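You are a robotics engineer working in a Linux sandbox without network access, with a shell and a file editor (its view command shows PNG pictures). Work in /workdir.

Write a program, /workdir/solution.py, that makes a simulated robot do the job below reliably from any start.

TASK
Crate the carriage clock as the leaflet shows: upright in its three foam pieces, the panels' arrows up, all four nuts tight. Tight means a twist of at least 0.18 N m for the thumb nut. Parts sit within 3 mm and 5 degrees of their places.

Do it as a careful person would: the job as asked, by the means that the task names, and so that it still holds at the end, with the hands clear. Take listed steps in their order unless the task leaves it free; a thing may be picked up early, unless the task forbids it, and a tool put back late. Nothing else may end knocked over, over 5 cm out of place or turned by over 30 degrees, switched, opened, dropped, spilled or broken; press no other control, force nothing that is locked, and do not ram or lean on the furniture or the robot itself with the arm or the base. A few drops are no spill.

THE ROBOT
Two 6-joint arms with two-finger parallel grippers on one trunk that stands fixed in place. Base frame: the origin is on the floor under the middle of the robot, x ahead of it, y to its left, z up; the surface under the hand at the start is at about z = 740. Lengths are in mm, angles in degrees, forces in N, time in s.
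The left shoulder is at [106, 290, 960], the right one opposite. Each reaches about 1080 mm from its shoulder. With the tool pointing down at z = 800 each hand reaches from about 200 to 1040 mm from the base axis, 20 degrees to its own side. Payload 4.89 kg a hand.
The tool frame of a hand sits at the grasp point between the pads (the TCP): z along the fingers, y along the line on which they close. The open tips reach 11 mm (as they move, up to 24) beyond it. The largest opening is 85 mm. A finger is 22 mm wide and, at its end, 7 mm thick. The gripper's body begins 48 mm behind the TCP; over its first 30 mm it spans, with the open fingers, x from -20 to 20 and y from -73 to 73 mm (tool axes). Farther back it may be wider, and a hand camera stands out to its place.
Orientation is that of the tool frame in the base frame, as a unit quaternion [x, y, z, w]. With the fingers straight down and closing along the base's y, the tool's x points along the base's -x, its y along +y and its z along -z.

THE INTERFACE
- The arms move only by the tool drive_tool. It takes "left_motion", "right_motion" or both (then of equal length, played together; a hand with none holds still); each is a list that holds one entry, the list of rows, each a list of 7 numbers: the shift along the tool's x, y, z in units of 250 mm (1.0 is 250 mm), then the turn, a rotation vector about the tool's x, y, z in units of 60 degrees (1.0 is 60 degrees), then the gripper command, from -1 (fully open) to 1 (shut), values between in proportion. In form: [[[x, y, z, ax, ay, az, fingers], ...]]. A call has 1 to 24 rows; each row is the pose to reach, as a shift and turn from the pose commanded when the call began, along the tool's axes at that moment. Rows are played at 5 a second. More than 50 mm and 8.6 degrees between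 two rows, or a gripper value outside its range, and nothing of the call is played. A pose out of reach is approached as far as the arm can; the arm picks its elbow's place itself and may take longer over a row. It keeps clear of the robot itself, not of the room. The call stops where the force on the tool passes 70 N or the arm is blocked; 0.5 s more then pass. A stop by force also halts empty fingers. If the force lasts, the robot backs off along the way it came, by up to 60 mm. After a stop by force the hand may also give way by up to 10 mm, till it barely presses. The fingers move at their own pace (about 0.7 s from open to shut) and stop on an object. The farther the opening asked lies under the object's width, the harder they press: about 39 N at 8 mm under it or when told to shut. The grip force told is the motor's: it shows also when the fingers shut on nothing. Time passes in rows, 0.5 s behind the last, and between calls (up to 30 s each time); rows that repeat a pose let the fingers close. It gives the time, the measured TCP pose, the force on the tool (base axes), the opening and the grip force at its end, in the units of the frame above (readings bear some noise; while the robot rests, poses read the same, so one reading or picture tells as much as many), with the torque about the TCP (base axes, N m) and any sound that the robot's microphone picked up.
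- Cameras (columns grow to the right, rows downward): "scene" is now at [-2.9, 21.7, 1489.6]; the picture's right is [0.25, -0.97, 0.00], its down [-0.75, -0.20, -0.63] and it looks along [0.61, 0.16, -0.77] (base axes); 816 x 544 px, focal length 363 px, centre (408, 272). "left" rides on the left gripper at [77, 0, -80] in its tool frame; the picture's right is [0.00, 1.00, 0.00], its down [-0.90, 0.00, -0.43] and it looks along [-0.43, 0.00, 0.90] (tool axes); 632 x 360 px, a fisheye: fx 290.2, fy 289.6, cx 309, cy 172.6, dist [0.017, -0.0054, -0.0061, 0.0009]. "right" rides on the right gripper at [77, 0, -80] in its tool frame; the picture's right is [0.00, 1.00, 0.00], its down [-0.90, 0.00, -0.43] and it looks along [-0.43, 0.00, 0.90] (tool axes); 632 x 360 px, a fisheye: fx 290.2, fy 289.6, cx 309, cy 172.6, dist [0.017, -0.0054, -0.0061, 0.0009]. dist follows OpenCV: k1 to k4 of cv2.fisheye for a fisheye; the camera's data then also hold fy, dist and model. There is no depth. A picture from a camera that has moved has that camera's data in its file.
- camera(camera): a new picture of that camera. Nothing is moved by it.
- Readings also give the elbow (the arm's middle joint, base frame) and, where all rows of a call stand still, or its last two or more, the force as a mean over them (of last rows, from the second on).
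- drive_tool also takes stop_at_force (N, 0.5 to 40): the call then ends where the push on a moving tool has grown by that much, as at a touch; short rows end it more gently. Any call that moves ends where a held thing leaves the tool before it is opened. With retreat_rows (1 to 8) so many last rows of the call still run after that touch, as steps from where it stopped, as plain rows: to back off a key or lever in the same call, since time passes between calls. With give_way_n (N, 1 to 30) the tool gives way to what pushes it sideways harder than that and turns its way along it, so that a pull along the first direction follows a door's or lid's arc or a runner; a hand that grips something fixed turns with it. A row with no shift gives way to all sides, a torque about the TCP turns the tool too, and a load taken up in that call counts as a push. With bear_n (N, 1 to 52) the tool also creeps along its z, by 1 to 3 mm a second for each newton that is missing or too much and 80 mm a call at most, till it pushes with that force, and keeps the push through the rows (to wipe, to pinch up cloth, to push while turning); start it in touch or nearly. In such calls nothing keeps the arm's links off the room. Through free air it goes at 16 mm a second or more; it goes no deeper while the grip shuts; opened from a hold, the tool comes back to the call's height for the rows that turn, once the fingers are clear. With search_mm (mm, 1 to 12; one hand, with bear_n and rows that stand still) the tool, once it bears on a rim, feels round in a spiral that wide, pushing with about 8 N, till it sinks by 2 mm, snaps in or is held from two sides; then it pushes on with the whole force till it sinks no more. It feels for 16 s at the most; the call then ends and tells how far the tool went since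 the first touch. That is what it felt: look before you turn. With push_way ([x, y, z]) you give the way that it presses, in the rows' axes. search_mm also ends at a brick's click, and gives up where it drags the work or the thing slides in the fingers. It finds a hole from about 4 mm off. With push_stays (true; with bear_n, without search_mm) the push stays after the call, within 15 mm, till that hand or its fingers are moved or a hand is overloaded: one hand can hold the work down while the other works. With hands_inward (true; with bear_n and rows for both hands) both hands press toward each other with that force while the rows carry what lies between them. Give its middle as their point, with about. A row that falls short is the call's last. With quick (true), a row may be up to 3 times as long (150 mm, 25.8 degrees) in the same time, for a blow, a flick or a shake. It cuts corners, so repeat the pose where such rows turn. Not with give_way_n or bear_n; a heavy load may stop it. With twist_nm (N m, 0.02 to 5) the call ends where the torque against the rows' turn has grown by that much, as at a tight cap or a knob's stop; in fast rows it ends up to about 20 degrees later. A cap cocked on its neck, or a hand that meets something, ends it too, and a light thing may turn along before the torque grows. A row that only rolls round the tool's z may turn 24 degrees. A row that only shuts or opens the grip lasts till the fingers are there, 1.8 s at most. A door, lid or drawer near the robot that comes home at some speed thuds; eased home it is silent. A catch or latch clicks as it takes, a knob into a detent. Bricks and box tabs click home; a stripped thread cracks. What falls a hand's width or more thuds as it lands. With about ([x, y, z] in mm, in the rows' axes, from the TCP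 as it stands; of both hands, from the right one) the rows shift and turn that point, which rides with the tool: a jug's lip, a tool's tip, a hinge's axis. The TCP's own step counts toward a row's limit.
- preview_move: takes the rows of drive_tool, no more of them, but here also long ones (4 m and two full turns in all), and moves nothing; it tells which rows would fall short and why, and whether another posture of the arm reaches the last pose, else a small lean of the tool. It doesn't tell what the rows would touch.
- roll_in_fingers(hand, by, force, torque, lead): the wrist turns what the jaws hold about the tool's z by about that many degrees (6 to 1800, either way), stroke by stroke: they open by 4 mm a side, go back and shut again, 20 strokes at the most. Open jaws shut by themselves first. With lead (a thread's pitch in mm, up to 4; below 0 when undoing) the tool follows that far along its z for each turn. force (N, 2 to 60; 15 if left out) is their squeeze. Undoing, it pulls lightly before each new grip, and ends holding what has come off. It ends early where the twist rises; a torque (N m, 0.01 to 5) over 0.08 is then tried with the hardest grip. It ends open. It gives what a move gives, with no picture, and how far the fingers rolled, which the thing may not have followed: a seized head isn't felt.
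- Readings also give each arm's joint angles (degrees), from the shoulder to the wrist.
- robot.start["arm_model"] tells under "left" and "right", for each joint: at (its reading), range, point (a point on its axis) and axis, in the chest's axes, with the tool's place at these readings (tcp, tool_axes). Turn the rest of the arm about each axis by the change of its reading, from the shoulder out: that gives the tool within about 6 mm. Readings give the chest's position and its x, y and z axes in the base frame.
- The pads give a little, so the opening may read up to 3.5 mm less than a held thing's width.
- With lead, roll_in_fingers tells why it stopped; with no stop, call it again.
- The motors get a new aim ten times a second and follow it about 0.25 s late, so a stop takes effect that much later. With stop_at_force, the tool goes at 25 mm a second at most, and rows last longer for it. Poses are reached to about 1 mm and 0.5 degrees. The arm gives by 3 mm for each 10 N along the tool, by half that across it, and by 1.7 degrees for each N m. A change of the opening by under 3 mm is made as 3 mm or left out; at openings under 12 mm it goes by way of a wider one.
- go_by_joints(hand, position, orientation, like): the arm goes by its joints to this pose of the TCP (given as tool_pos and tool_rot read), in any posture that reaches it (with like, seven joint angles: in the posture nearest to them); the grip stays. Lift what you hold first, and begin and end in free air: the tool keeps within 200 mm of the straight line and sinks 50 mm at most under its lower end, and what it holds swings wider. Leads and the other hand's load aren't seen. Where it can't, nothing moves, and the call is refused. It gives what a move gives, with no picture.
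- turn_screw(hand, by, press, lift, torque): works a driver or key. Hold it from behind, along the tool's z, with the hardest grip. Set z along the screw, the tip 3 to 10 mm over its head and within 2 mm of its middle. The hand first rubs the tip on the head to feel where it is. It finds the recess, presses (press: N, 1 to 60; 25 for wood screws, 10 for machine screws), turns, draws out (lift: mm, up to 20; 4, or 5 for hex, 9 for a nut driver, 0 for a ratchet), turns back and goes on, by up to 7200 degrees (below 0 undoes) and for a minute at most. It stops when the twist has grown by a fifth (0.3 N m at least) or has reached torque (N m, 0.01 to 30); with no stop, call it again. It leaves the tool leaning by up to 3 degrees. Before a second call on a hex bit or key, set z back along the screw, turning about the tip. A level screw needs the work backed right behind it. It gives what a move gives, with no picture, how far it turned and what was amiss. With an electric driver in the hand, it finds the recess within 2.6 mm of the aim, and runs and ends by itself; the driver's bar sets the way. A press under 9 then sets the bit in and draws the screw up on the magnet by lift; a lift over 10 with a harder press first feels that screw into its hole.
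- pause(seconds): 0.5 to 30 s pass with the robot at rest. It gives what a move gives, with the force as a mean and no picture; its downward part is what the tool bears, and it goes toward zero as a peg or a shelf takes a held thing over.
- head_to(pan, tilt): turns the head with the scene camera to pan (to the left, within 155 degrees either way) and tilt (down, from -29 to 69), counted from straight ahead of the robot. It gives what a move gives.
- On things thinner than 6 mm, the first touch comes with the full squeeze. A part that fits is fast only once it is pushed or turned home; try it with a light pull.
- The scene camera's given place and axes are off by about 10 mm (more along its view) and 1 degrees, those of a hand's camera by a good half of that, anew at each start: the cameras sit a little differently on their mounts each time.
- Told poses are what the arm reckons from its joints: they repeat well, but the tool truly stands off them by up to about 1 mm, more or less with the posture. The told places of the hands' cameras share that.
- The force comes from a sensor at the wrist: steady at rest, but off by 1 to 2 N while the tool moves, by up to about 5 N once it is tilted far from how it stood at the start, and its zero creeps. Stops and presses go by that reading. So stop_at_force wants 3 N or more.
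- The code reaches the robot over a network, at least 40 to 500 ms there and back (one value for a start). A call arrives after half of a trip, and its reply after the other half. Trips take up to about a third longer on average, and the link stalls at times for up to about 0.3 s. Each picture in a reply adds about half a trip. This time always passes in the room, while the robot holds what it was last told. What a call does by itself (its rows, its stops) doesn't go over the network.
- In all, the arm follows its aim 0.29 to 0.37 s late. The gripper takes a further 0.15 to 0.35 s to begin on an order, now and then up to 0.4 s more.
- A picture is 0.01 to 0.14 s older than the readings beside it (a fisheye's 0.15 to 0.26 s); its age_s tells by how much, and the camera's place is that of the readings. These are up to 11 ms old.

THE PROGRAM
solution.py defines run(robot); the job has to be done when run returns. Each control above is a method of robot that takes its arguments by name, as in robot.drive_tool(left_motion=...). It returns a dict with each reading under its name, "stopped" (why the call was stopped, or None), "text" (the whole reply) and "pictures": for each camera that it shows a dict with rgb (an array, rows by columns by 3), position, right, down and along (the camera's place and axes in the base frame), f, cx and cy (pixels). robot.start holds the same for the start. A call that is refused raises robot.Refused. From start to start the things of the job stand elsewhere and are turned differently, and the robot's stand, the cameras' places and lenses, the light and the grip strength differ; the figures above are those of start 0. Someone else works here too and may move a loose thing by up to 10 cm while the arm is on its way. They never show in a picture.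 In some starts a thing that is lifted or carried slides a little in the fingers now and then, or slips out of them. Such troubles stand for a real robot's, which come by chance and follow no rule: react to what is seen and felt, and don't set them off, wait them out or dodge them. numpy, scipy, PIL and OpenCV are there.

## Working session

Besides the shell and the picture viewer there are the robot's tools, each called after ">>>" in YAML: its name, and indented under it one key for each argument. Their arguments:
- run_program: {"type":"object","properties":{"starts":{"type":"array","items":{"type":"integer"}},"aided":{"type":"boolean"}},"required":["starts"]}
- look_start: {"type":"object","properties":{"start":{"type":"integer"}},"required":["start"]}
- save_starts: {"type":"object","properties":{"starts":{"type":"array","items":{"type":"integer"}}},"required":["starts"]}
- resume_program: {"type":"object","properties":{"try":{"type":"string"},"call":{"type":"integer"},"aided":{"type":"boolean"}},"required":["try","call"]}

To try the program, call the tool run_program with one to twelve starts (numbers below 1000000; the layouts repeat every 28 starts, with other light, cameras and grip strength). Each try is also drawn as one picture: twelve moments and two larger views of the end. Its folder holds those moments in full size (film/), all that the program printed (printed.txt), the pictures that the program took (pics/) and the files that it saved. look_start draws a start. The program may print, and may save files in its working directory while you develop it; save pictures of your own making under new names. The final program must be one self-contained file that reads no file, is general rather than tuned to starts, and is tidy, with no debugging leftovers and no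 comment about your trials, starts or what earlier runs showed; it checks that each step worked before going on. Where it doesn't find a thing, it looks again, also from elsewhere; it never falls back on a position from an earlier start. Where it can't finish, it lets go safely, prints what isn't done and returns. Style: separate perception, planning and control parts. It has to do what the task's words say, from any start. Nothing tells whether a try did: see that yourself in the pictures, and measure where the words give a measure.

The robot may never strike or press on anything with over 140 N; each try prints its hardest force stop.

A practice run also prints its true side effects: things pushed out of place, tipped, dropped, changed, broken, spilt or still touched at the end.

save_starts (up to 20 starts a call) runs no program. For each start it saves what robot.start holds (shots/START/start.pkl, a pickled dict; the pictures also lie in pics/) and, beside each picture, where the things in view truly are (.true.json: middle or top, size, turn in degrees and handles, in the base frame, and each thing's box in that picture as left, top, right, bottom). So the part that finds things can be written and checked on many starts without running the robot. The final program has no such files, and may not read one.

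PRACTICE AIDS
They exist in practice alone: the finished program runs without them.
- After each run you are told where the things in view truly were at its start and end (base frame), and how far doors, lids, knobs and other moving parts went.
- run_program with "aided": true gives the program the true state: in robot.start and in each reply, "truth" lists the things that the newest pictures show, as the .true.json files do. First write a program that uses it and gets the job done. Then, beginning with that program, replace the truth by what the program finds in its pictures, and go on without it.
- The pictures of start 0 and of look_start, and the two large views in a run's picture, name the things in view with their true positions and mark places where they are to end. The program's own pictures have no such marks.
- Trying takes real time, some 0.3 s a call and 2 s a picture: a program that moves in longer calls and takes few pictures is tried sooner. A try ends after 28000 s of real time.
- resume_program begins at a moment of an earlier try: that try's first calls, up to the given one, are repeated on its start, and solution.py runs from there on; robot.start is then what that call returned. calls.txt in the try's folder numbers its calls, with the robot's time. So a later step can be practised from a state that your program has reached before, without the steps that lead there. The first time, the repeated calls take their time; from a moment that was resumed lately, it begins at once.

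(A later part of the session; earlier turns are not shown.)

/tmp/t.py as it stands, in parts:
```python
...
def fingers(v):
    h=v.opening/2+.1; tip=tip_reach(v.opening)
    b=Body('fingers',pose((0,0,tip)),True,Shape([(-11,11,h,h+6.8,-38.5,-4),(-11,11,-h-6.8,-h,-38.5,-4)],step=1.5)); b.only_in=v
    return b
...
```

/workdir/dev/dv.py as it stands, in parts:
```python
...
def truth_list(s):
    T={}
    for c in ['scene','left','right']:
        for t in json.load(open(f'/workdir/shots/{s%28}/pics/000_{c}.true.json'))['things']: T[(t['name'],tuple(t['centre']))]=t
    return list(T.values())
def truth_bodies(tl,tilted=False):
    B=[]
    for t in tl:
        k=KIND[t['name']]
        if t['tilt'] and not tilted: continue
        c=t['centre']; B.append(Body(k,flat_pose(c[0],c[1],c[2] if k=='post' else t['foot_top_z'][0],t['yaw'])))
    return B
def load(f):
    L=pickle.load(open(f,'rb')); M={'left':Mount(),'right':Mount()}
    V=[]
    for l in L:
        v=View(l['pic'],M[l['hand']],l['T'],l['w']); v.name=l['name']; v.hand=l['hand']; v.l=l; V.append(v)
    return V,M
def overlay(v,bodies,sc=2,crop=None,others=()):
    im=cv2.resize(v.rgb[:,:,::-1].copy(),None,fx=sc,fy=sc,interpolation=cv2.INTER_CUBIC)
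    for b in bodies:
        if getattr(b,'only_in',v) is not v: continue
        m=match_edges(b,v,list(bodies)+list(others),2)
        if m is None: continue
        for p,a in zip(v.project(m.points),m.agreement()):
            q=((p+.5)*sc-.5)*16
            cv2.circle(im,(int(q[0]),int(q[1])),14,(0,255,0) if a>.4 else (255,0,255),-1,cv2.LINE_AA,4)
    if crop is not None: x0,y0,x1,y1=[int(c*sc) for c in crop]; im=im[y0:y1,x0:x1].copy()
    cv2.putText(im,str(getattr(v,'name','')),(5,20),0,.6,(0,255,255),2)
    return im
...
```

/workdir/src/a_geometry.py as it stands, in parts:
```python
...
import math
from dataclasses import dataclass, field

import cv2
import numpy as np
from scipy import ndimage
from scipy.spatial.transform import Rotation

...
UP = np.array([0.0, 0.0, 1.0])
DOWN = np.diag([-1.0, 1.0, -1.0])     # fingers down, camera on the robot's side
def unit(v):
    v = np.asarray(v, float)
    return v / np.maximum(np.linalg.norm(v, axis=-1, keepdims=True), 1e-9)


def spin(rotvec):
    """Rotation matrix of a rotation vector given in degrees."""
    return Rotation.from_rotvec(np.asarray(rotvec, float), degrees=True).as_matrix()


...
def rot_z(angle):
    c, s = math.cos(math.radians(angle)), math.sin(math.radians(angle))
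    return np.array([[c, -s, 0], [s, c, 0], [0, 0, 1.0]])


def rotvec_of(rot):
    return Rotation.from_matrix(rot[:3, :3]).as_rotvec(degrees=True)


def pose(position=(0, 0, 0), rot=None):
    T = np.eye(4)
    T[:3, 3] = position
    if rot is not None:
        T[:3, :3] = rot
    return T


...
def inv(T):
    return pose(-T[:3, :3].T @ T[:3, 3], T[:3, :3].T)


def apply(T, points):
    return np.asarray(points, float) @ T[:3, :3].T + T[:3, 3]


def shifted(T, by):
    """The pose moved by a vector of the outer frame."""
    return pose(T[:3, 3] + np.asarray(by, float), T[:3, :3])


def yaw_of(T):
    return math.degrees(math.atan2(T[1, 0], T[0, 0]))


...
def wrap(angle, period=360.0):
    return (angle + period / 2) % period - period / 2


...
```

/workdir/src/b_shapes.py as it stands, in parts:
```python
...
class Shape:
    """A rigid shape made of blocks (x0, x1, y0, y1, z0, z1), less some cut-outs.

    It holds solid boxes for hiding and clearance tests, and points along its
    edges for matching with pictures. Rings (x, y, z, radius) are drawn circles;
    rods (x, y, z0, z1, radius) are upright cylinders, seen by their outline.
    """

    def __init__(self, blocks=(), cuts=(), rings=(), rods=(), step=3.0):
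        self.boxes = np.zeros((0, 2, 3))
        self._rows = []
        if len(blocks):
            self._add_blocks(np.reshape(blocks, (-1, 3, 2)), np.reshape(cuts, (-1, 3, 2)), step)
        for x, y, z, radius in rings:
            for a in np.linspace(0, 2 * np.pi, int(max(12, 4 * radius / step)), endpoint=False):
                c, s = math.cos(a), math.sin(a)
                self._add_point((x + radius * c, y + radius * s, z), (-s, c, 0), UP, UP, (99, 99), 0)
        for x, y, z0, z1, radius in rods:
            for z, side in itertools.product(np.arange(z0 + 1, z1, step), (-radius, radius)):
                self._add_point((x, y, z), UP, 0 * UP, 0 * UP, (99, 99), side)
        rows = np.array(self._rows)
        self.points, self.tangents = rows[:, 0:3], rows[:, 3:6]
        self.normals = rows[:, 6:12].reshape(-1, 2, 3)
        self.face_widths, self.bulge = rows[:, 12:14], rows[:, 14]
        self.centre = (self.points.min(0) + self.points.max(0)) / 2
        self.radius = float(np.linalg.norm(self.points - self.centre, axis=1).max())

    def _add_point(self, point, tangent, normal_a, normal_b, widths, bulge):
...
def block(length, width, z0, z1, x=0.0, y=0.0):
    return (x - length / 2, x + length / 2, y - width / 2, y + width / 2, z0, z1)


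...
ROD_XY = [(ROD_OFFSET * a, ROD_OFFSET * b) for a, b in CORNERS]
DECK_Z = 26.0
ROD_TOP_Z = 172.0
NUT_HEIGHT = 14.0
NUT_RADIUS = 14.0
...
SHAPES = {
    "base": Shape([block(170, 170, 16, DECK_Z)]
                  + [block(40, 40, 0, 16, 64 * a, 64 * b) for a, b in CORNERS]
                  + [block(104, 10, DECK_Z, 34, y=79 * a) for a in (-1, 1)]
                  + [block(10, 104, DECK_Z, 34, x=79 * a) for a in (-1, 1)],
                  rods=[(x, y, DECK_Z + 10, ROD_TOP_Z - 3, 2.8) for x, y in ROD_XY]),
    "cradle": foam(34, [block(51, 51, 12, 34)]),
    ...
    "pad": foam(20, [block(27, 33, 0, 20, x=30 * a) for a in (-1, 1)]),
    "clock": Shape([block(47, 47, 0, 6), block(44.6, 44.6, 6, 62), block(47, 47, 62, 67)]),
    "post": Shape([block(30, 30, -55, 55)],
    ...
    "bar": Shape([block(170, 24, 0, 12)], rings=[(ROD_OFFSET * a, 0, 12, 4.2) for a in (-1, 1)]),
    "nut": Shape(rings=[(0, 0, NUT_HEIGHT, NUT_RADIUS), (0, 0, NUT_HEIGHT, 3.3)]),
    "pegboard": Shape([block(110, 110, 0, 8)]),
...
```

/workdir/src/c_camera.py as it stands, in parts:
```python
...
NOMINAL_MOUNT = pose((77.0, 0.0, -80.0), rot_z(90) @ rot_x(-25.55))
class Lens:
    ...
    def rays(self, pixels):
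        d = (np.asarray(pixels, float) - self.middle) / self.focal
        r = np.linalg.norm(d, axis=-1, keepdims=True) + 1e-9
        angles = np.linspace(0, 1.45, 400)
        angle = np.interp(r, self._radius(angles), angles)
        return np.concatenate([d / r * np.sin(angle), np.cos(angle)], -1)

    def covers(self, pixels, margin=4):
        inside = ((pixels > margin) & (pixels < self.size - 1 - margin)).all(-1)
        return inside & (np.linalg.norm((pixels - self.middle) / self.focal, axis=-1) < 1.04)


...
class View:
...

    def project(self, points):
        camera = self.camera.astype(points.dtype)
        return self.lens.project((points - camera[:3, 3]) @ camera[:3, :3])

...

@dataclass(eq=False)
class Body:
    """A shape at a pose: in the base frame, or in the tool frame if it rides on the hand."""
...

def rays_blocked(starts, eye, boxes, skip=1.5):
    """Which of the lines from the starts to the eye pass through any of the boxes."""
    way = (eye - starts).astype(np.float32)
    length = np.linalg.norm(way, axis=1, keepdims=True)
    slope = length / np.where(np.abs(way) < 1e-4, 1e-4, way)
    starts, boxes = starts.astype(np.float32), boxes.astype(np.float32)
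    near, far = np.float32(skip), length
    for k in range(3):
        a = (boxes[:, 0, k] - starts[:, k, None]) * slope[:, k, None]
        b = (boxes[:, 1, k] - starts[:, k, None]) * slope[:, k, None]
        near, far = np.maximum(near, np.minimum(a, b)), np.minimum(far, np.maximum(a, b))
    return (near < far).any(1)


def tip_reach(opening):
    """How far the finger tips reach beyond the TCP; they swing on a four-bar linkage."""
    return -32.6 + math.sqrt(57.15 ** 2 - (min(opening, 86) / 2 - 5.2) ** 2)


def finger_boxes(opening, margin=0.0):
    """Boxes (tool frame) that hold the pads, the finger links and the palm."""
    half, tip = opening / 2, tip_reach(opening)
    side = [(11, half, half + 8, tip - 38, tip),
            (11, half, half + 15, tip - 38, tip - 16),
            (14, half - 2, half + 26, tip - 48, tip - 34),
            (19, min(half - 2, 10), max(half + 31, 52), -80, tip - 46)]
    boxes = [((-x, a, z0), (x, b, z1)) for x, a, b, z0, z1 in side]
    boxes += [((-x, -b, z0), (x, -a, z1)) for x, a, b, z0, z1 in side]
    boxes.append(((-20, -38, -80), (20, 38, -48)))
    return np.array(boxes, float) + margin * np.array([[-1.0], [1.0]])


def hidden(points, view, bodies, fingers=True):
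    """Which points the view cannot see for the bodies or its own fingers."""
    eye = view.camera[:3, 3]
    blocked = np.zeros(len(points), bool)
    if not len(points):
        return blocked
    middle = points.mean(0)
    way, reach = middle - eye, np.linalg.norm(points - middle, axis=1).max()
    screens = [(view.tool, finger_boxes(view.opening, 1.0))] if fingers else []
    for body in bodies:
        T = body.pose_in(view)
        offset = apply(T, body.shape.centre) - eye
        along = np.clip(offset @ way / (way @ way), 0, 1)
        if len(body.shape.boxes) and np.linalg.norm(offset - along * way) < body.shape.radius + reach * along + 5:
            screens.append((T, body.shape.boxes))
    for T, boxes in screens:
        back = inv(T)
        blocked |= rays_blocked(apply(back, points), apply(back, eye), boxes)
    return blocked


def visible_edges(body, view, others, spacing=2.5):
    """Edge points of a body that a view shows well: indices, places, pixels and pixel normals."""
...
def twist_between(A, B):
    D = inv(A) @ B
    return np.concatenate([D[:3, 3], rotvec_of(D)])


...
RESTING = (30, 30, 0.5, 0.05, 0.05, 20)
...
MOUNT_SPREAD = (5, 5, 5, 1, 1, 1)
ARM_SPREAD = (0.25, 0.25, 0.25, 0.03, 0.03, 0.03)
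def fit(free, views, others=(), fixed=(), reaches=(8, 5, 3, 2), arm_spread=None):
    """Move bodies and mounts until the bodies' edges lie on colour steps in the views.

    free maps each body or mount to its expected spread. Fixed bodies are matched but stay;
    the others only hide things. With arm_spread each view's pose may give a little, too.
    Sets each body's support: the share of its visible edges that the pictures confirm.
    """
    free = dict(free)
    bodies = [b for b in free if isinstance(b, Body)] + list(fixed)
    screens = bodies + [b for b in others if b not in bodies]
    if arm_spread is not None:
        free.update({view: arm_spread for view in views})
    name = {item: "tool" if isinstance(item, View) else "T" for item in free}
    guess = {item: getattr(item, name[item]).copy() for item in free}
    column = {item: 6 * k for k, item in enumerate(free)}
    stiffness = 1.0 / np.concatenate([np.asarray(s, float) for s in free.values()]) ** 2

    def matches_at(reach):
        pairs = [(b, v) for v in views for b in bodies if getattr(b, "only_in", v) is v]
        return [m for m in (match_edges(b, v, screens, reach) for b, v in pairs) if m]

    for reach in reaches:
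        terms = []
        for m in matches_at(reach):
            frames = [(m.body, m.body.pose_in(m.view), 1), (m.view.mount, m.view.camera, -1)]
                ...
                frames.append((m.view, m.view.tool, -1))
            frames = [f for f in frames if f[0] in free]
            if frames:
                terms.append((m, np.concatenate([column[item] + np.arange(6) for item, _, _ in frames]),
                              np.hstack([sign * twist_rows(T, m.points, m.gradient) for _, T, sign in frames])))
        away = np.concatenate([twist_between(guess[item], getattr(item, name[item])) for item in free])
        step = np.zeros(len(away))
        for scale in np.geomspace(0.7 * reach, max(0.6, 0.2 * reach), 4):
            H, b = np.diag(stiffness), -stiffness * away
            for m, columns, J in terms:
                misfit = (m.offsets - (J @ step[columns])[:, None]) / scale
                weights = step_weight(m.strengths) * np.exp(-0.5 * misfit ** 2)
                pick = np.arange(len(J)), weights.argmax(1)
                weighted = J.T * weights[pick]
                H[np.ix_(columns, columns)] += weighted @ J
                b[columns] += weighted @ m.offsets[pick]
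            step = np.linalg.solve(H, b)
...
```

View /tmp/a.png

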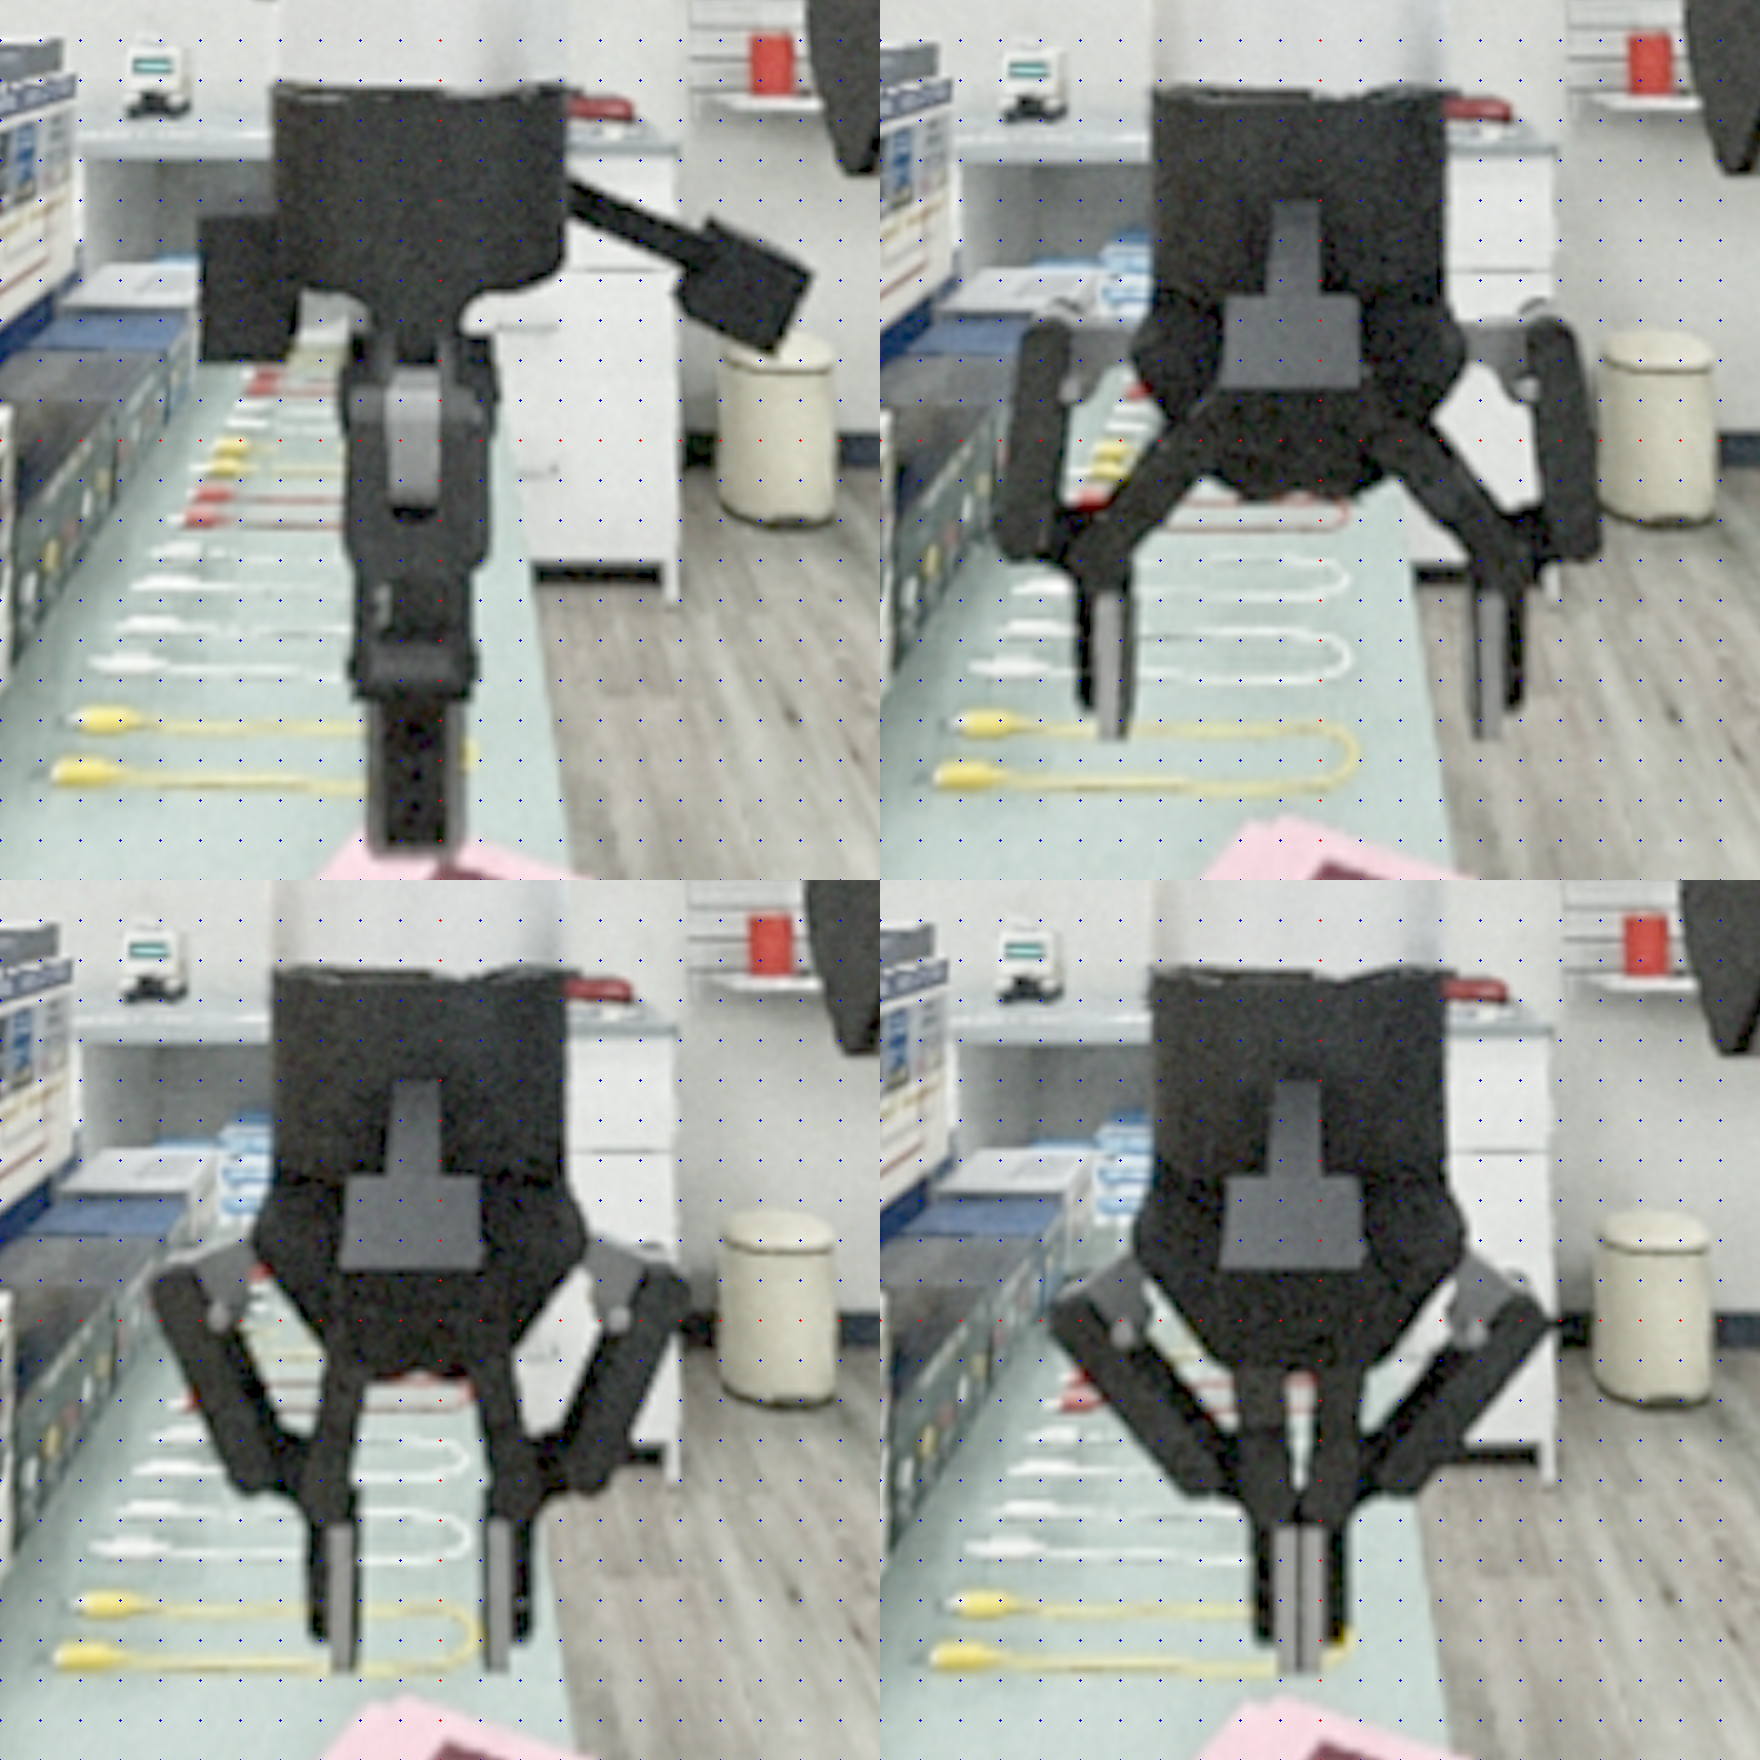

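```bash
cd /workdir
python - <<'E'
import re
p='src/a_geometry.py'; s=open(p).read()
s=s.replace("from dataclasses import dataclass, field\n","from dataclasses import dataclass\nfrom functools import cached_property, lru_cache\n")
s=s.replace('''def apply(T, points):
''','''def poses(positions, rots):
    """A stack of poses."""
    positions, rots = np.asarray(positions, float), np.asarray(rots, float)
    T = np.zeros(np.broadcast_shapes(positions.shape[:-1], rots.shape[:-2]) + (4, 4))
    T[..., :3, :3], T[..., :3, 3], T[..., 3, 3] = rots, positions, 1.0
    return T


def apply(T, points):
''')
s+='''

def box_distance(points, boxes):
    """Distance of each point to the nearest of some axis-aligned boxes, negative inside."""
    middle, half = boxes.mean(1), (boxes[:, 1] - boxes[:, 0]) / 2
    beyond = np.abs(points[:, None] - middle) - half
    return (np.linalg.norm(np.maximum(beyond, 0), axis=2) + np.minimum(beyond.max(2), 0)).min(1)


def grid_points(*axes):
    return np.stack(np.meshgrid(*axes, indexing="ij"), -1).reshape(-1, len(axes))
'''
open(p,'w').write(s)

p='src/b_shapes.py'; s=open(p).read()
s=s.replace('''    It holds solid boxes for hiding and clearance tests, and points along its
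    edges for matching with pictures. Rings (x, y, z, radius) are drawn circles;
    rods (x, y, z0, z1, radius) are upright cylinders, seen by their outline.
    """

    def __init__(self, blocks=(), cuts=(), rings=(), rods=(), step=3.0):''','''    It holds boxes that hide things, solids for clearance tests, and points along its
    edges for matching with pictures. Rings (x, y, z, radius) are drawn circles;
    rods (x, y, z0, z1, radius) are upright cylinders, seen by their outline.
    """

    def __init__(self, blocks=(), cuts=(), rings=(), rods=(), extras=(), step=3.0):''')
s=s.replace('''        self.centre = (self.points.min(0) + self.points.max(0)) / 2
        self.radius = float(np.linalg.norm(self.points - self.centre, axis=1).max())
''','''        self.solids = np.concatenate([self.boxes, np.reshape(extras, (-1, 3, 2)).transpose(0, 2, 1)])
        self.bounds = np.array([self.solids[:, 0].min(0), self.solids[:, 1].max(0)])
        self.corners = grid_points(*self.bounds.T)
        self.centre = self.bounds.mean(0)
        self.radius = float(np.linalg.norm(self.bounds[1] - self.centre))
''')
s=s.replace('''                  rods=[(x, y, DECK_Z + 10, ROD_TOP_Z - 3, 2.8) for x, y in ROD_XY]),''','''                  rods=[(x, y, DECK_Z + 10, ROD_TOP_Z - 3, 2.8) for x, y in ROD_XY],
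                  extras=[block(6, 6, DECK_Z, ROD_TOP_Z, x, y) for x, y in ROD_XY]),''')
s=s.replace('''block(47, 47, 62, 67)]),''','''block(47, 47, 62, 67)],
                   extras=[block(30, 6, 67, 75)]),''')
s=s.replace('''    "nut": Shape(rings=[(0, 0, NUT_HEIGHT, NUT_RADIUS), (0, 0, NUT_HEIGHT, 3.3)]),''','''    "nut": Shape(rings=[(0, 0, NUT_HEIGHT, NUT_RADIUS), (0, 0, NUT_HEIGHT, 3.3)],
                 extras=[block(*size, 0, NUT_HEIGHT) for size in ((28, 12), (22, 22), (12, 28))]),''')
s+='''

def tip_reach(opening):
    """How far the finger tips reach beyond the TCP; they swing on a four-bar linkage."""
    return -32.6 + math.sqrt(57.15 ** 2 - (min(opening, 86) / 2 - 5.2) ** 2)


def both_fingers(blocks):
    return blocks + [(x0, x1, -y1, -y0, z0, z1) for x0, x1, y0, y1, z0, z1 in blocks]


@lru_cache(maxsize=None)
def hand_shape(opening):
    """Fingers, links, body and camera in the tool frame, for an opening in whole mm."""
    half, tip = opening / 2, tip_reach(opening)
    links = [(-11, 11, half, half + 7.5, tip - 42, tip),
             (-11, 11, half, half + 14, tip - 44, tip - 9),
             (-14, 14, half, half + 31, tip - 62, tip - 44),
             (-19, 19, min(half + 2, 20), (half + 104) / 2, -70, tip - 58),
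             (-19, 19, 0, 73, -105, -66)]
    body = [block(40, 50, -105, -48), block(76, 44, -190, -100), block(44, 76, -190, -100),
            block(62, 62, -190, -100), (-56, -30, -16, 16, -125, -87),
            (30, 64, -6, 6, -134, -108), (62, 100, -15, 15, -125, -88)]
    return Shape(both_fingers(links) + body, step=5.0)


def pad_shape(opening):
    """The two grey finger pads as the hand's own camera sees them."""
    half, tip = opening / 2, tip_reach(opening)
    return Shape(both_fingers([(-10.8, 10.8, half + 0.1, half + 6.9, tip - 38.2, tip - 3.4)]), step=1.5)


@dataclass(eq=False)
class Body:
    """A shape at a pose: in the base frame, or in the tool frame if it rides on a hand."""
    kind: str
    T: np.ndarray
    on_hand: bool = False
    shape: Shape = None
    support: float = 0.0
    only_in: object = None

    def __post_init__(self):
        self.shape = self.shape or SHAPES[self.kind]

    def pose_in(self, view):
        return view.tool @ self.T if self.on_hand else self.T

    @property
    def centre(self):
        return apply(self.T, self.shape.centre)

    @property
    def corners(self):
        return apply(self.T, self.shape.corners)


def clearance(shape, T, bodies, enough=12.0):
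    """The least gap between a shape at a pose and some bodies, negative where they overlap."""
    least = enough
    for body in bodies:
        if np.linalg.norm(apply(T, shape.centre) - body.centre) > shape.radius + body.shape.radius + enough:
            continue
        between = inv(body.T) @ T
        for a, b, D in ((shape, body.shape, between), (body.shape, shape, inv(between))):
            points = apply(D, a.points)
            points = points[((points > b.bounds[0] - least) & (points < b.bounds[1] + max(least, 0))).all(1)] \\
                if least > 0 else points[((points > b.bounds[0]) & (points < b.bounds[1])).all(1)]
            if len(points):
                least = min(least, float(box_distance(points, b.solids).min()))
    return least
'''
s=s.replace('''            points = points[((points > b.bounds[0] - least) & (points < b.bounds[1] + max(least, 0))).all(1)] \\
                if least > 0 else points[((points > b.bounds[0]) & (points < b.bounds[1])).all(1)]
''','''            margin = max(least, 0.0)
            points = points[((points > b.bounds[0] - margin) & (points < b.bounds[1] + margin)).all(1)]
''')
open(p,'w').write(s)

p='src/c_camera.py'; s=open(p).read()
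a=s.index('@dataclass(eq=False)\nclass Body'); b=s.index('def rays_blocked')
s=s[:a]+s[b:]
a=s.index('def tip_reach'); b=s.index('def hidden')
s=s[:a]+s[b:]
s=s.replace("screens = [(view.tool, finger_boxes(view.opening, 1.0))] if fingers else []","screens = [(view.tool, view.finger_boxes)] if fingers else []")
s=s.replace('''getattr(b, "only_in", v) is v''','''b.only_in in (None, v)''')
s=s.replace('''    def project(self, points):
        camera = self.camera.astype(points.dtype)''','''    @cached_property
    def finger_boxes(self):
        boxes = hand_shape(round(self.opening)).boxes
        return boxes[boxes[:, 1, 2] > -80] + np.array([[-1.0], [1.0]])

    @cached_property
    def edge_maps(self):
        """For eight directions: how near each pixel is to a colour edge of that direction (0 to 255)."""
        smooth = cv2.GaussianBlur(np.sqrt(self.rgb.astype(np.float32) + 20) * 24, (0, 0), 1.0)
        dx, dy = cv2.Sobel(smooth, cv2.CV_32F, 1, 0), cv2.Sobel(smooth, cv2.CV_32F, 0, 1)
        xx, yy, xy = (dx * dx).sum(2), (dy * dy).sum(2), (dx * dy).sum(2)
        across, strength = 0.5 * np.arctan2(2 * xy, xx - yy), np.sqrt(np.hypot(xx - yy, 2 * xy))
        edges = cv2.Canny(*[(strength * f(across)).astype(np.int16) for f in (np.cos, np.sin)], 25, 50, L2gradient=True)
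        maps = []
        for k in range(8):
            along = (edges > 0) & (np.abs(wrap(np.degrees(across) + 90 - 22.5 * k, 180)) < 20)
            distance = cv2.distanceTransform((~along).astype(np.uint8), cv2.DIST_L2, 3)
            maps.append((255 / (1 + (distance / 2.0) ** 2)).astype(np.uint8))
        return np.array(maps)

    def project(self, points):
        camera = self.camera.astype(points.dtype)''')
s=s.replace('''    free maps each body or mount to its expected spread. Fixed''','''    free maps each body or mount to its expected spread (or covariance). Fixed''')
s=s.replace('''    stiffness = 1.0 / np.concatenate([np.asarray(s, float) for s in free.values()]) ** 2
''','''    stiffness = block_diag(*[np.linalg.inv(np.diag(np.square(s, dtype=float)) if np.ndim(s) == 1 else s)
                             for s in free.values()])
''')
s=s.replace("H, b = np.diag(stiffness), -stiffness * away","H, b = stiffness.copy(), -stiffness @ away")
s+='''

def edge_votes(shape, candidates, view, count=48):
    """For a stack of poses: summed edge nearness of the edge points that face a view, and their number."""
    pick = np.random.default_rng(0).permutation(np.flatnonzero(shape.bulge == 0))[:count]
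    local = (inv(view.camera) @ candidates).astype(np.float32)
    turn = local[:, :3, :3].transpose(0, 2, 1)
    points = shape.points[pick].astype(np.float32) @ turn + local[:, None, :3, 3]
    facing = np.zeros(points.shape[:2], bool)
    for side in range(2):
        facing |= np.einsum("npk,npk->np", shape.normals[pick, side].astype(np.float32) @ turn, points) < 0
    pixels = view.lens.project(points)
    along = view.lens.project(points + shape.tangents[pick].astype(np.float32) @ turn) - pixels
    direction = np.rint(np.arctan2(along[..., 1], along[..., 0]) * (8 / np.pi)).astype(int) % 8
    u, v = (np.clip(np.rint(pixels[..., k]).astype(int), 0, view.lens.size[k] - 1) for k in range(2))
    seen = facing & view.open_pixels(shape)[v, u]
    return (view.edge_maps[direction, v, u] * seen).sum(1) / 255, seen.sum(1)
'''
s=s.replace("seen = facing & view.open_pixels(shape)[v, u]","seen = facing & (view.clear if mask is None else mask)[v, u]").replace("def edge_votes(shape, candidates, view, count=48):","def edge_votes(shape, candidates, view, count=48, mask=None):")
s=s.replace('''    def project(self, points):
        camera = self.camera.astype(points.dtype)''','''    @cached_property
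    def clear(self):
        """Mask of the pixels that are neither outside the lens's circle nor covered by the fingers."""
        width, height = self.lens.size
        pixels = grid_points(np.arange(0, height, 4) + 1.5, np.arange(0, width, 4) + 1.5)[:, ::-1]
        eye = self.mount.T[:3, 3]
        far = eye + 250 * self.lens.rays(pixels) @ self.mount.T[:3, :3].T
        free = self.lens.covers(pixels, 2) & ~rays_blocked(far, eye, self.finger_boxes)
        return np.kron(free.reshape(-(-height // 4), -1), np.ones((4, 4), bool))[:height, :width]

    def project(self, points):
        camera = self.camera.astype(points.dtype)''')
s+='''

def calibrate_on_fingers(views):
    """Set the mount of one hand's camera so that the finger pads fall on their pictures."""
    mount = views[0].mount
    pads = [Body("fingers", pose(), True, pad_shape(view.opening), only_in=view) for view in views]
    shifts = grid_points(np.arange(-12, 12.1, 1.5), np.arange(-12, 12.1, 1.5), np.arange(-18, 18.1, 2))
    shifts = shifts @ mount.T[:3, :3].T
    votes = sum(edge_votes(pad.shape, view.tool @ poses(-shifts, np.eye(3)), view, 80, np.ones_like(view.clear))[0]
                for pad, view in zip(pads, views))
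    mount.T = shifted(mount.T, shifts[votes.argmax()])
    fit({mount: MOUNT_SPREAD}, views, fixed=pads, reaches=(6, 4, 3, 2))
    for view in views:
        del view.clear
    return pads
'''
open(p,'w').write(s)
p='src/a_geometry.py'; s=open(p).read()
s=s.replace("from scipy.spatial.transform","from scipy.linalg import block_diag\nfrom scipy.spatial.transform")
open(p,'w').write(s)
E
sed -i "s/if getattr(b,'only_in',v) is not v: continue/if b.only_in not in (None,v): continue/" dev/dv.py
cat > /tmp/t1.py <<'E'
from dv import *
for s in range(12):
    V,M=load(f'runs/005_start{s}/log.pkl')
    B=truth_bodies(truth_list(s))
    for h in M:
        vs=[v for v in V if v.hand==h][:9]
        t=time.time(); pads=calibrate_on_fingers(vs[2:5]); t1=time.time()-t
        A=M[h].T.copy()
        t=time.time()
        fit({M[h]:MOUNT_SPREAD,**{b:RESTING for b in B if b.kind!='panel'}},vs,others=B,fixed=pads,arm_spread=ARM_SPREAD)
        print(s,h,twist_between(NOMINAL_MOUNT,A),twist_between(A,M[h].T),[round(p.support,2) for p in pads],round(t1,1),round(time.time()-t,1))
E
dev/py /tmp/t1.py
```

```text
0 left [ 3.86 -3.76 -3.    0.41  0.37 -0.12] [ 0.2  -0.4   0.22 -0.25 -0.1   0.02] [0.63, 0.57, 0.68] 0.5 1.3
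0 right [-4.85  0.52 -3.91  0.3   0.49 -0.67] [ 0.03 -0.56  0.19 -0.34 -0.01 -0.  ] [0.64, 0.61, 0.64] 0.4 1.1
1 left [ 5.74 -0.69 -1.27  0.61 -0.26 -0.13] [ 0.22 -0.52  0.21 -0.34 -0.12  0.  ] [0.64, 0.51, 0.56] 0.4 1.2
1 right [  4.21  -2.08 -15.04  -0.26   0.11   0.04] [ 0.12 -0.82  0.29 -0.46 -0.07 -0.02] [0.61, 0.61, 0.56] 0.4 1.2
2 left [-7.79  1.23  4.54 -0.67 -0.38 -0.79] [ 0.   -0.19  0.09 -0.1   0.09  0.15] [0.63, 0.54, 0.61] 0.4 1.1
2 right [ 1.69  3.64  1.16  0.34  0.09 -0.16] [ 0.48 -0.54  0.23 -0.36 -0.17  0.17] [0.61, 0.62, 0.55] 0.4 1.1
3 left [-1.69  5.8  -2.75  0.84  0.07 -0.34] [ 0.08 -0.5   0.1  -0.32 -0.05 -0.01] [0.64, 0.61, 0.66] 0.4 1.1
3 right [ 5.05  0.91 -3.    0.6   0.36  0.13] [ 0.26 -0.41  0.24 -0.25 -0.17 -0.05] [0.5, 0.56, 0.57] 0.4 1.0
4 left [ 0.98 -3.37 -4.46 -0.2   0.76  0.68] [ 0.37 -0.18  0.09 -0.11 -0.2  -0.01] [0.62, 0.6, 0.66] 0.4 1.2
4 right [ 2.45  8.03 -2.02  0.35  0.04  0.11] [ 0.32 -0.48  0.17 -0.31 -0.16  0.02] [0.62, 0.6, 0.58] 0.4 1.0
5 left [-6.92  1.31 -0.4   0.14  0.41 -0.15] [ 0.15 -0.74  0.23 -0.46 -0.03  0.09] [0.59, 0.52, 0.67] 0.4 1.3
5 right [ 1.51  0.58 10.93  0.38  0.93  0.09] [ 0.39 -0.58  0.3  -0.43 -0.16  0.1 ] [0.54, 0.56, 0.56] 0.4 1.2
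6 left [ 0.49 -0.68 -2.18  0.61  0.19 -0.17] [ 0.22 -0.23  0.11 -0.14 -0.07  0.08] [0.5, 0.57, 0.59] 0.4 1.1
6 right [-2.8   8.17  1.55  0.65  0.47 -0.12] [ 0.18 -0.67  0.15 -0.45 -0.15 -0.1 ] [0.6, 0.6, 0.61] 0.4 1.0
7 left [ 0.73 -0.91 -4.28 -0.17 -0.42  0.5 ] [ 0.34 -0.16  0.03 -0.12 -0.23 -0.11] [0.58, 0.64, 0.66] 0.4 1.1
7 right [ -7.92   4.77 -12.57  -0.14  -0.33  -0.33] [ 0.21 -0.74  0.28 -0.43 -0.13 -0.07] [0.59, 0.57, 0.59] 0.4 1.2
8 left [-4.96  1.85 -6.57 -0.14  0.33  0.08] [ 0.29 -0.41  0.07 -0.25 -0.17 -0.04] [0.64, 0.6, 0.55] 0.4 1.0
8 right [-0.49  4.53 -6.36  0.13  0.01  0.09] [ 0.27 -0.55  0.2  -0.34 -0.16 -0.04] [0.63, 0.6, 0.56] 0.4 1.1
9 left [-2.96  0.94 -3.93  0.33  0.05 -0.16] [-0.03 -0.39  0.14 -0.24  0.02  0.  ] [0.65, 0.6, 0.6] 0.4 1.3
9 right [-5.89  0.91 10.64  0.48  0.16  0.02] [ 0.02 -0.57  0.26 -0.42 -0.04 -0.04] [0.6, 0.62, 0.52] 0.4 1.3
10 left [-3.85  3.57 -1.07 -0.45 -0.09 -0.08] [ 0.48 -0.46  0.07 -0.3  -0.22  0.06] [0.53, 0.54, 0.61] 0.4 1.1
10 right [ 4.51 -0.55 -2.68  0.09  0.14  0.04] [ 0.5  -0.68  0.29 -0.44 -0.2   0.12] [0.62, 0.61, 0.57] 0.4 1.0
11 left [-1.89  1.88  2.8   0.05  0.02 -0.03] [-0.1  -0.55  0.21 -0.36  0.11  0.09] [0.59, 0.55, 0.59] 0.4 1.1
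11 right [ 5.95  1.53 -3.62  0.35 -0.06 -0.2 ] [ 0.73 -0.54  0.31 -0.35 -0.32  0.11] [0.64, 0.63, 0.64] 0.4 1.2
```

```bash
cd /workdir; cat > src/e_reach.py <<'E'
from c_camera import *


# ======================================================================
# Planning: what the arms can reach
# ======================================================================

class Chain:
    """The kinematics of one arm, in the base frame."""

    MARGINS = np.array([5.0, 5.0, 14.0, 5.0, 5.0, 6.0])

    def __init__(self, model, chest):
        self.moving = [k for k, (low, high) in enumerate(model["range"]) if low < high]
        self.zero = np.array(model["at"])[self.moving]
        self.low, self.high = np.array(model["range"])[self.moving].T
        self.points = apply(chest, model["point"])[self.moving]
        self.axes = unit(np.array(model["axis"])[self.moving] @ chest[:3, :3].T)
        self.tool = chest @ pose(model["tcp"], np.transpose(model["tool_axes"]))
        self.yaw_signs = np.sign([self.axes[0, 2], -self.axes[5] @ self.tool[:3, 2]])

    def forward(self, joints):
        """The tool's pose, and a point and the direction of each joint's axis."""
        turns = spin(self.axes * (joints - self.zero)[:, None])
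        T, points, axes = np.eye(4), [], []
        for point, axis, turn in zip(self.points, self.axes, turns):
            points.append(apply(T, point))
            axes.append(T[:3, :3] @ axis)
            T = T @ pose(point - turn @ point, turn)
        return T @ self.tool, np.array(points), np.array(axes)

    def solve(self, target):
        """Joint angles for a tool pose, in the posture of the start; None where it is out of reach."""
        joints = self.zero.copy()
        joints[5] += self.yaw_signs[1] * wrap(heading_of(target) - heading_of(self.tool))
        for _ in range(25):
            T, points, axes = self.forward(joints)
            error = np.concatenate([target[:3, 3] - T[:3, 3], 4 * rotvec_of(target[:3, :3] @ T[:3, :3].T)])
            if np.abs(error).max() < 1.0:
                joints[5] = wrap(joints[5])
                inside = (joints > self.low + self.MARGINS) & (joints < self.high - self.MARGINS)
                return joints if inside.all() else None
            J = np.vstack([np.radians(np.cross(axes, T[:3, 3] - points)).T, 4 * axes.T])
            step = np.linalg.solve(J.T @ J + 0.02 * np.eye(6), J.T @ error)
            joints = joints + step * min(1.0, 25.0 / np.abs(step).max())
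            joints[2] = max(joints[2], 8.0)
        return None

    def turn_between(self, start, goal):
        """The change of heading that takes the wrist from one pose to another without unwinding."""
        turn = wrap(heading_of(goal) - heading_of(start))
        a, b = self.solve(start), self.solve(goal)
        if a is None or b is None:
            return turn
        by_joints = self.yaw_signs @ (b - a)[[0, 5]]
        return by_joints + wrap(turn - by_joints)
E
cat >> src/a_geometry.py <<'E'


def lean_of(tool):
    """The rotation vector that leans a tool from straight down to where it points."""
    axis = np.cross(-UP, tool[:3, 2])
    return unit(axis) * math.degrees(math.acos(np.clip(-tool[2, 2], -1, 1)))


def heading_of(tool):
    """A tool's turn about its own axis, counted like a yaw: 0 with the camera on the robot's side."""
    return yaw_of(spin(-lean_of(tool)) @ tool[:3, :3] @ DOWN)
E
cat > /tmp/t2.py <<'E'
from dv import *
from e_reach import *
for s in range(28):
    st=pickle.load(open(f'shots/{s}/start.pkl','rb'))
    chest=pose(st['chest position'],np.transpose(st['chest axes']))
    C={h:Chain(st['arm_model'][h],chest) for h in('left','right')}
    tl=truth_list(s)
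    def who(p):
        r=''.join(h[0].upper() for h in C if C[h].solve(pose(p,DOWN)) is not None)
        return {'LR':'B','':'-'}.get(r,r)
    b=[t for t in tl if t['name']=='crate base'][0]['centre']
    o=[f"{s:2d} base {b[0]:.0f},{b[1]:4.0f}"]
    o.append('postS '+''.join(who((b[0]+x,b[1]+y,1045)) for x,y in ROD_XY))
    o.append('panS '+''.join(who((b[0]+x,b[1]+y,1030)) for x,y in [(-68,0),(68,0),(0,-68),(0,68)]))
    o.append('topS '+who((b[0],b[1],975)))
    o.append('nutS '+''.join(who((b[0]+x,b[1]+y,970)) for x,y in ROD_XY))
    for k,z in [('corner post',960),('side panel',980),('crate top',880),('clamp bar',880),('foam collar',900),('carriage clock',900),('foam cradle',900),('foam pad',900)]:
        o.append(k.split()[1]+' '+''.join(who((*t['centre'][:2],z)) for t in tl if t['name']==k))
    print(' '.join(o))
t=time.time()
for i in range(20): C['left'].solve(pose((600,100,900),rot_z(100)@DOWN))
print((time.time()-t)/20)
E
dev/py /tmp/t2.py
```

```text
 0 base 577, 220 postS BBLB panS BLBL topS B nutS BBLB post BBBB panel BBBB top R bar BB collar L clock L cradle L pad L
 1 base 575,  95 postS BBBB panS BBBB topS B nutS BBBB post BBBB panel BBBB top R bar BB collar L clock L cradle B pad L
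 2 base 575,  45 postS BBBB panS BBBB topS B nutS BBBB post BBBB panel BBRR top R bar BB collar L clock L cradle B pad L
 3 base 675, 145 postS BBLB panS BLBL topS B nutS BBLB post BBBB panel BBRR top R bar BB collar L clock L cradle L pad L
 4 base 572, 204 postS BBLB panS BBBL topS B nutS BBLB post BBBB panel BBBB top B bar BB collar L clock L cradle L pad L
 5 base 575, 195 postS BBLB panS BBBB topS B nutS BBLB post BBBB panel BBBB top R bar BB collar L clock L cradle L pad L
 6 base 725,  45 postS BRLB panS BLBB topS B nutS BBLB post BBBB panel RRRR top R bar BR collar L clock L cradle L pad L
 7 base 678,   4 postS BBBB panS BBBB topS B nutS BBBB post BBBB panel RRRR top R bar BR collar L clock L cradle B pad L
 8 base 567,   6 postS BBBB panS BBBB topS B nutS BBBB post BBBR panel RRRR top R bar BB collar L clock L cradle B pad L
 9 base 575,  95 postS BBBB panS BBBB topS B nutS BBBB post BBBB panel BBBR top R bar BB collar L clock L cradle B pad L
10 base 525, 146 postS BBBB panS BBBB topS B nutS BBBB post BBBB panel BBBB top B bar BB collar L clock L cradle B pad L
11 base 625,  45 postS BBBB panS BBBB topS B nutS BBBB post BBBB panel BRRR top R bar BB collar L clock B cradle B pad L
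12 base 625,  45 postS BBBB panS BBBB topS B nutS BBBB post BBBB panel RRRR top R bar BB collar L clock L cradle B pad L
13 base 675, 145 postS BBLB panS BLBL topS B nutS BBLB post BRBB panel BBBR top R bar BB collar L clock L cradle L pad L
14 base 725,  95 postS BLLB panS BLBL topS B nutS BBLB post BRRB panel RRRR top R bar BB collar L clock L cradle L pad L
15 base 625,  45 postS BBBB panS BBBB topS B nutS BBBB post BBBB panel RRRR top R bar BB collar L clock B cradle B pad L
16 base 625,  -5 postS BBBB panS BBBB topS B nutS BBBB post BBBB panel RRRR top R bar BB collar L clock B cradle B pad L
17 base 673,  65 postS BBLB panS BBBB topS B nutS BBBB post BBRB panel RRRR top R bar BB collar L clock L cradle B pad L
18 base 625,  95 postS BBLB panS BBBB topS B nutS BBBB post BRBB panel BBRR top R bar BB collar L clock L cradle B pad L
19 base 675, 145 postS BBLB panS BLBL topS B nutS BBLB post BBBB panel RRRR top R bar BB collar L clock L cradle L pad L
20 base 625,  95 postS BBLB panS BBBB topS B nutS BBBB post BBBB panel BBRR top R bar BB collar L clock L cradle B pad L
21 base 575,  46 postS BBBB panS BBBB topS B nutS BBBB post BBBB panel BBRR top R bar BR collar L clock B cradle B pad L
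22 base 529,  60 postS BBBB panS BBBB topS B nutS BBBB post BBBB panel BBBR top R bar BB collar L clock L cradle B pad L
23 base 525, 145 postS BBBB panS BBBB topS B nutS BBBB post BBBB panel BBBB top B bar BB collar L clock L cradle B pad L
24 base 577,   0 postS BBBB panS BBBB topS B nutS BBBB post BBBB panel RRRR top R bar BB collar L clock B cradle B pad L
25 base 569, 173 postS BBLB panS BBBB topS B nutS BBBB post BBBB panel BBBB top R bar BB collar L clock L cradle B pad L
26 base 575, 145 postS BBLB panS BBBB topS B nutS BBBB post BBBB panel BBBB top R bar BB collar L clock L cradle B pad L
27 base 525, 195 postS BBLB panS BBBB topS B nutS BBBB post BBBB panel BBBB top B bar BB collar L clock L cradle B pad L
0.0007413148880004883
```

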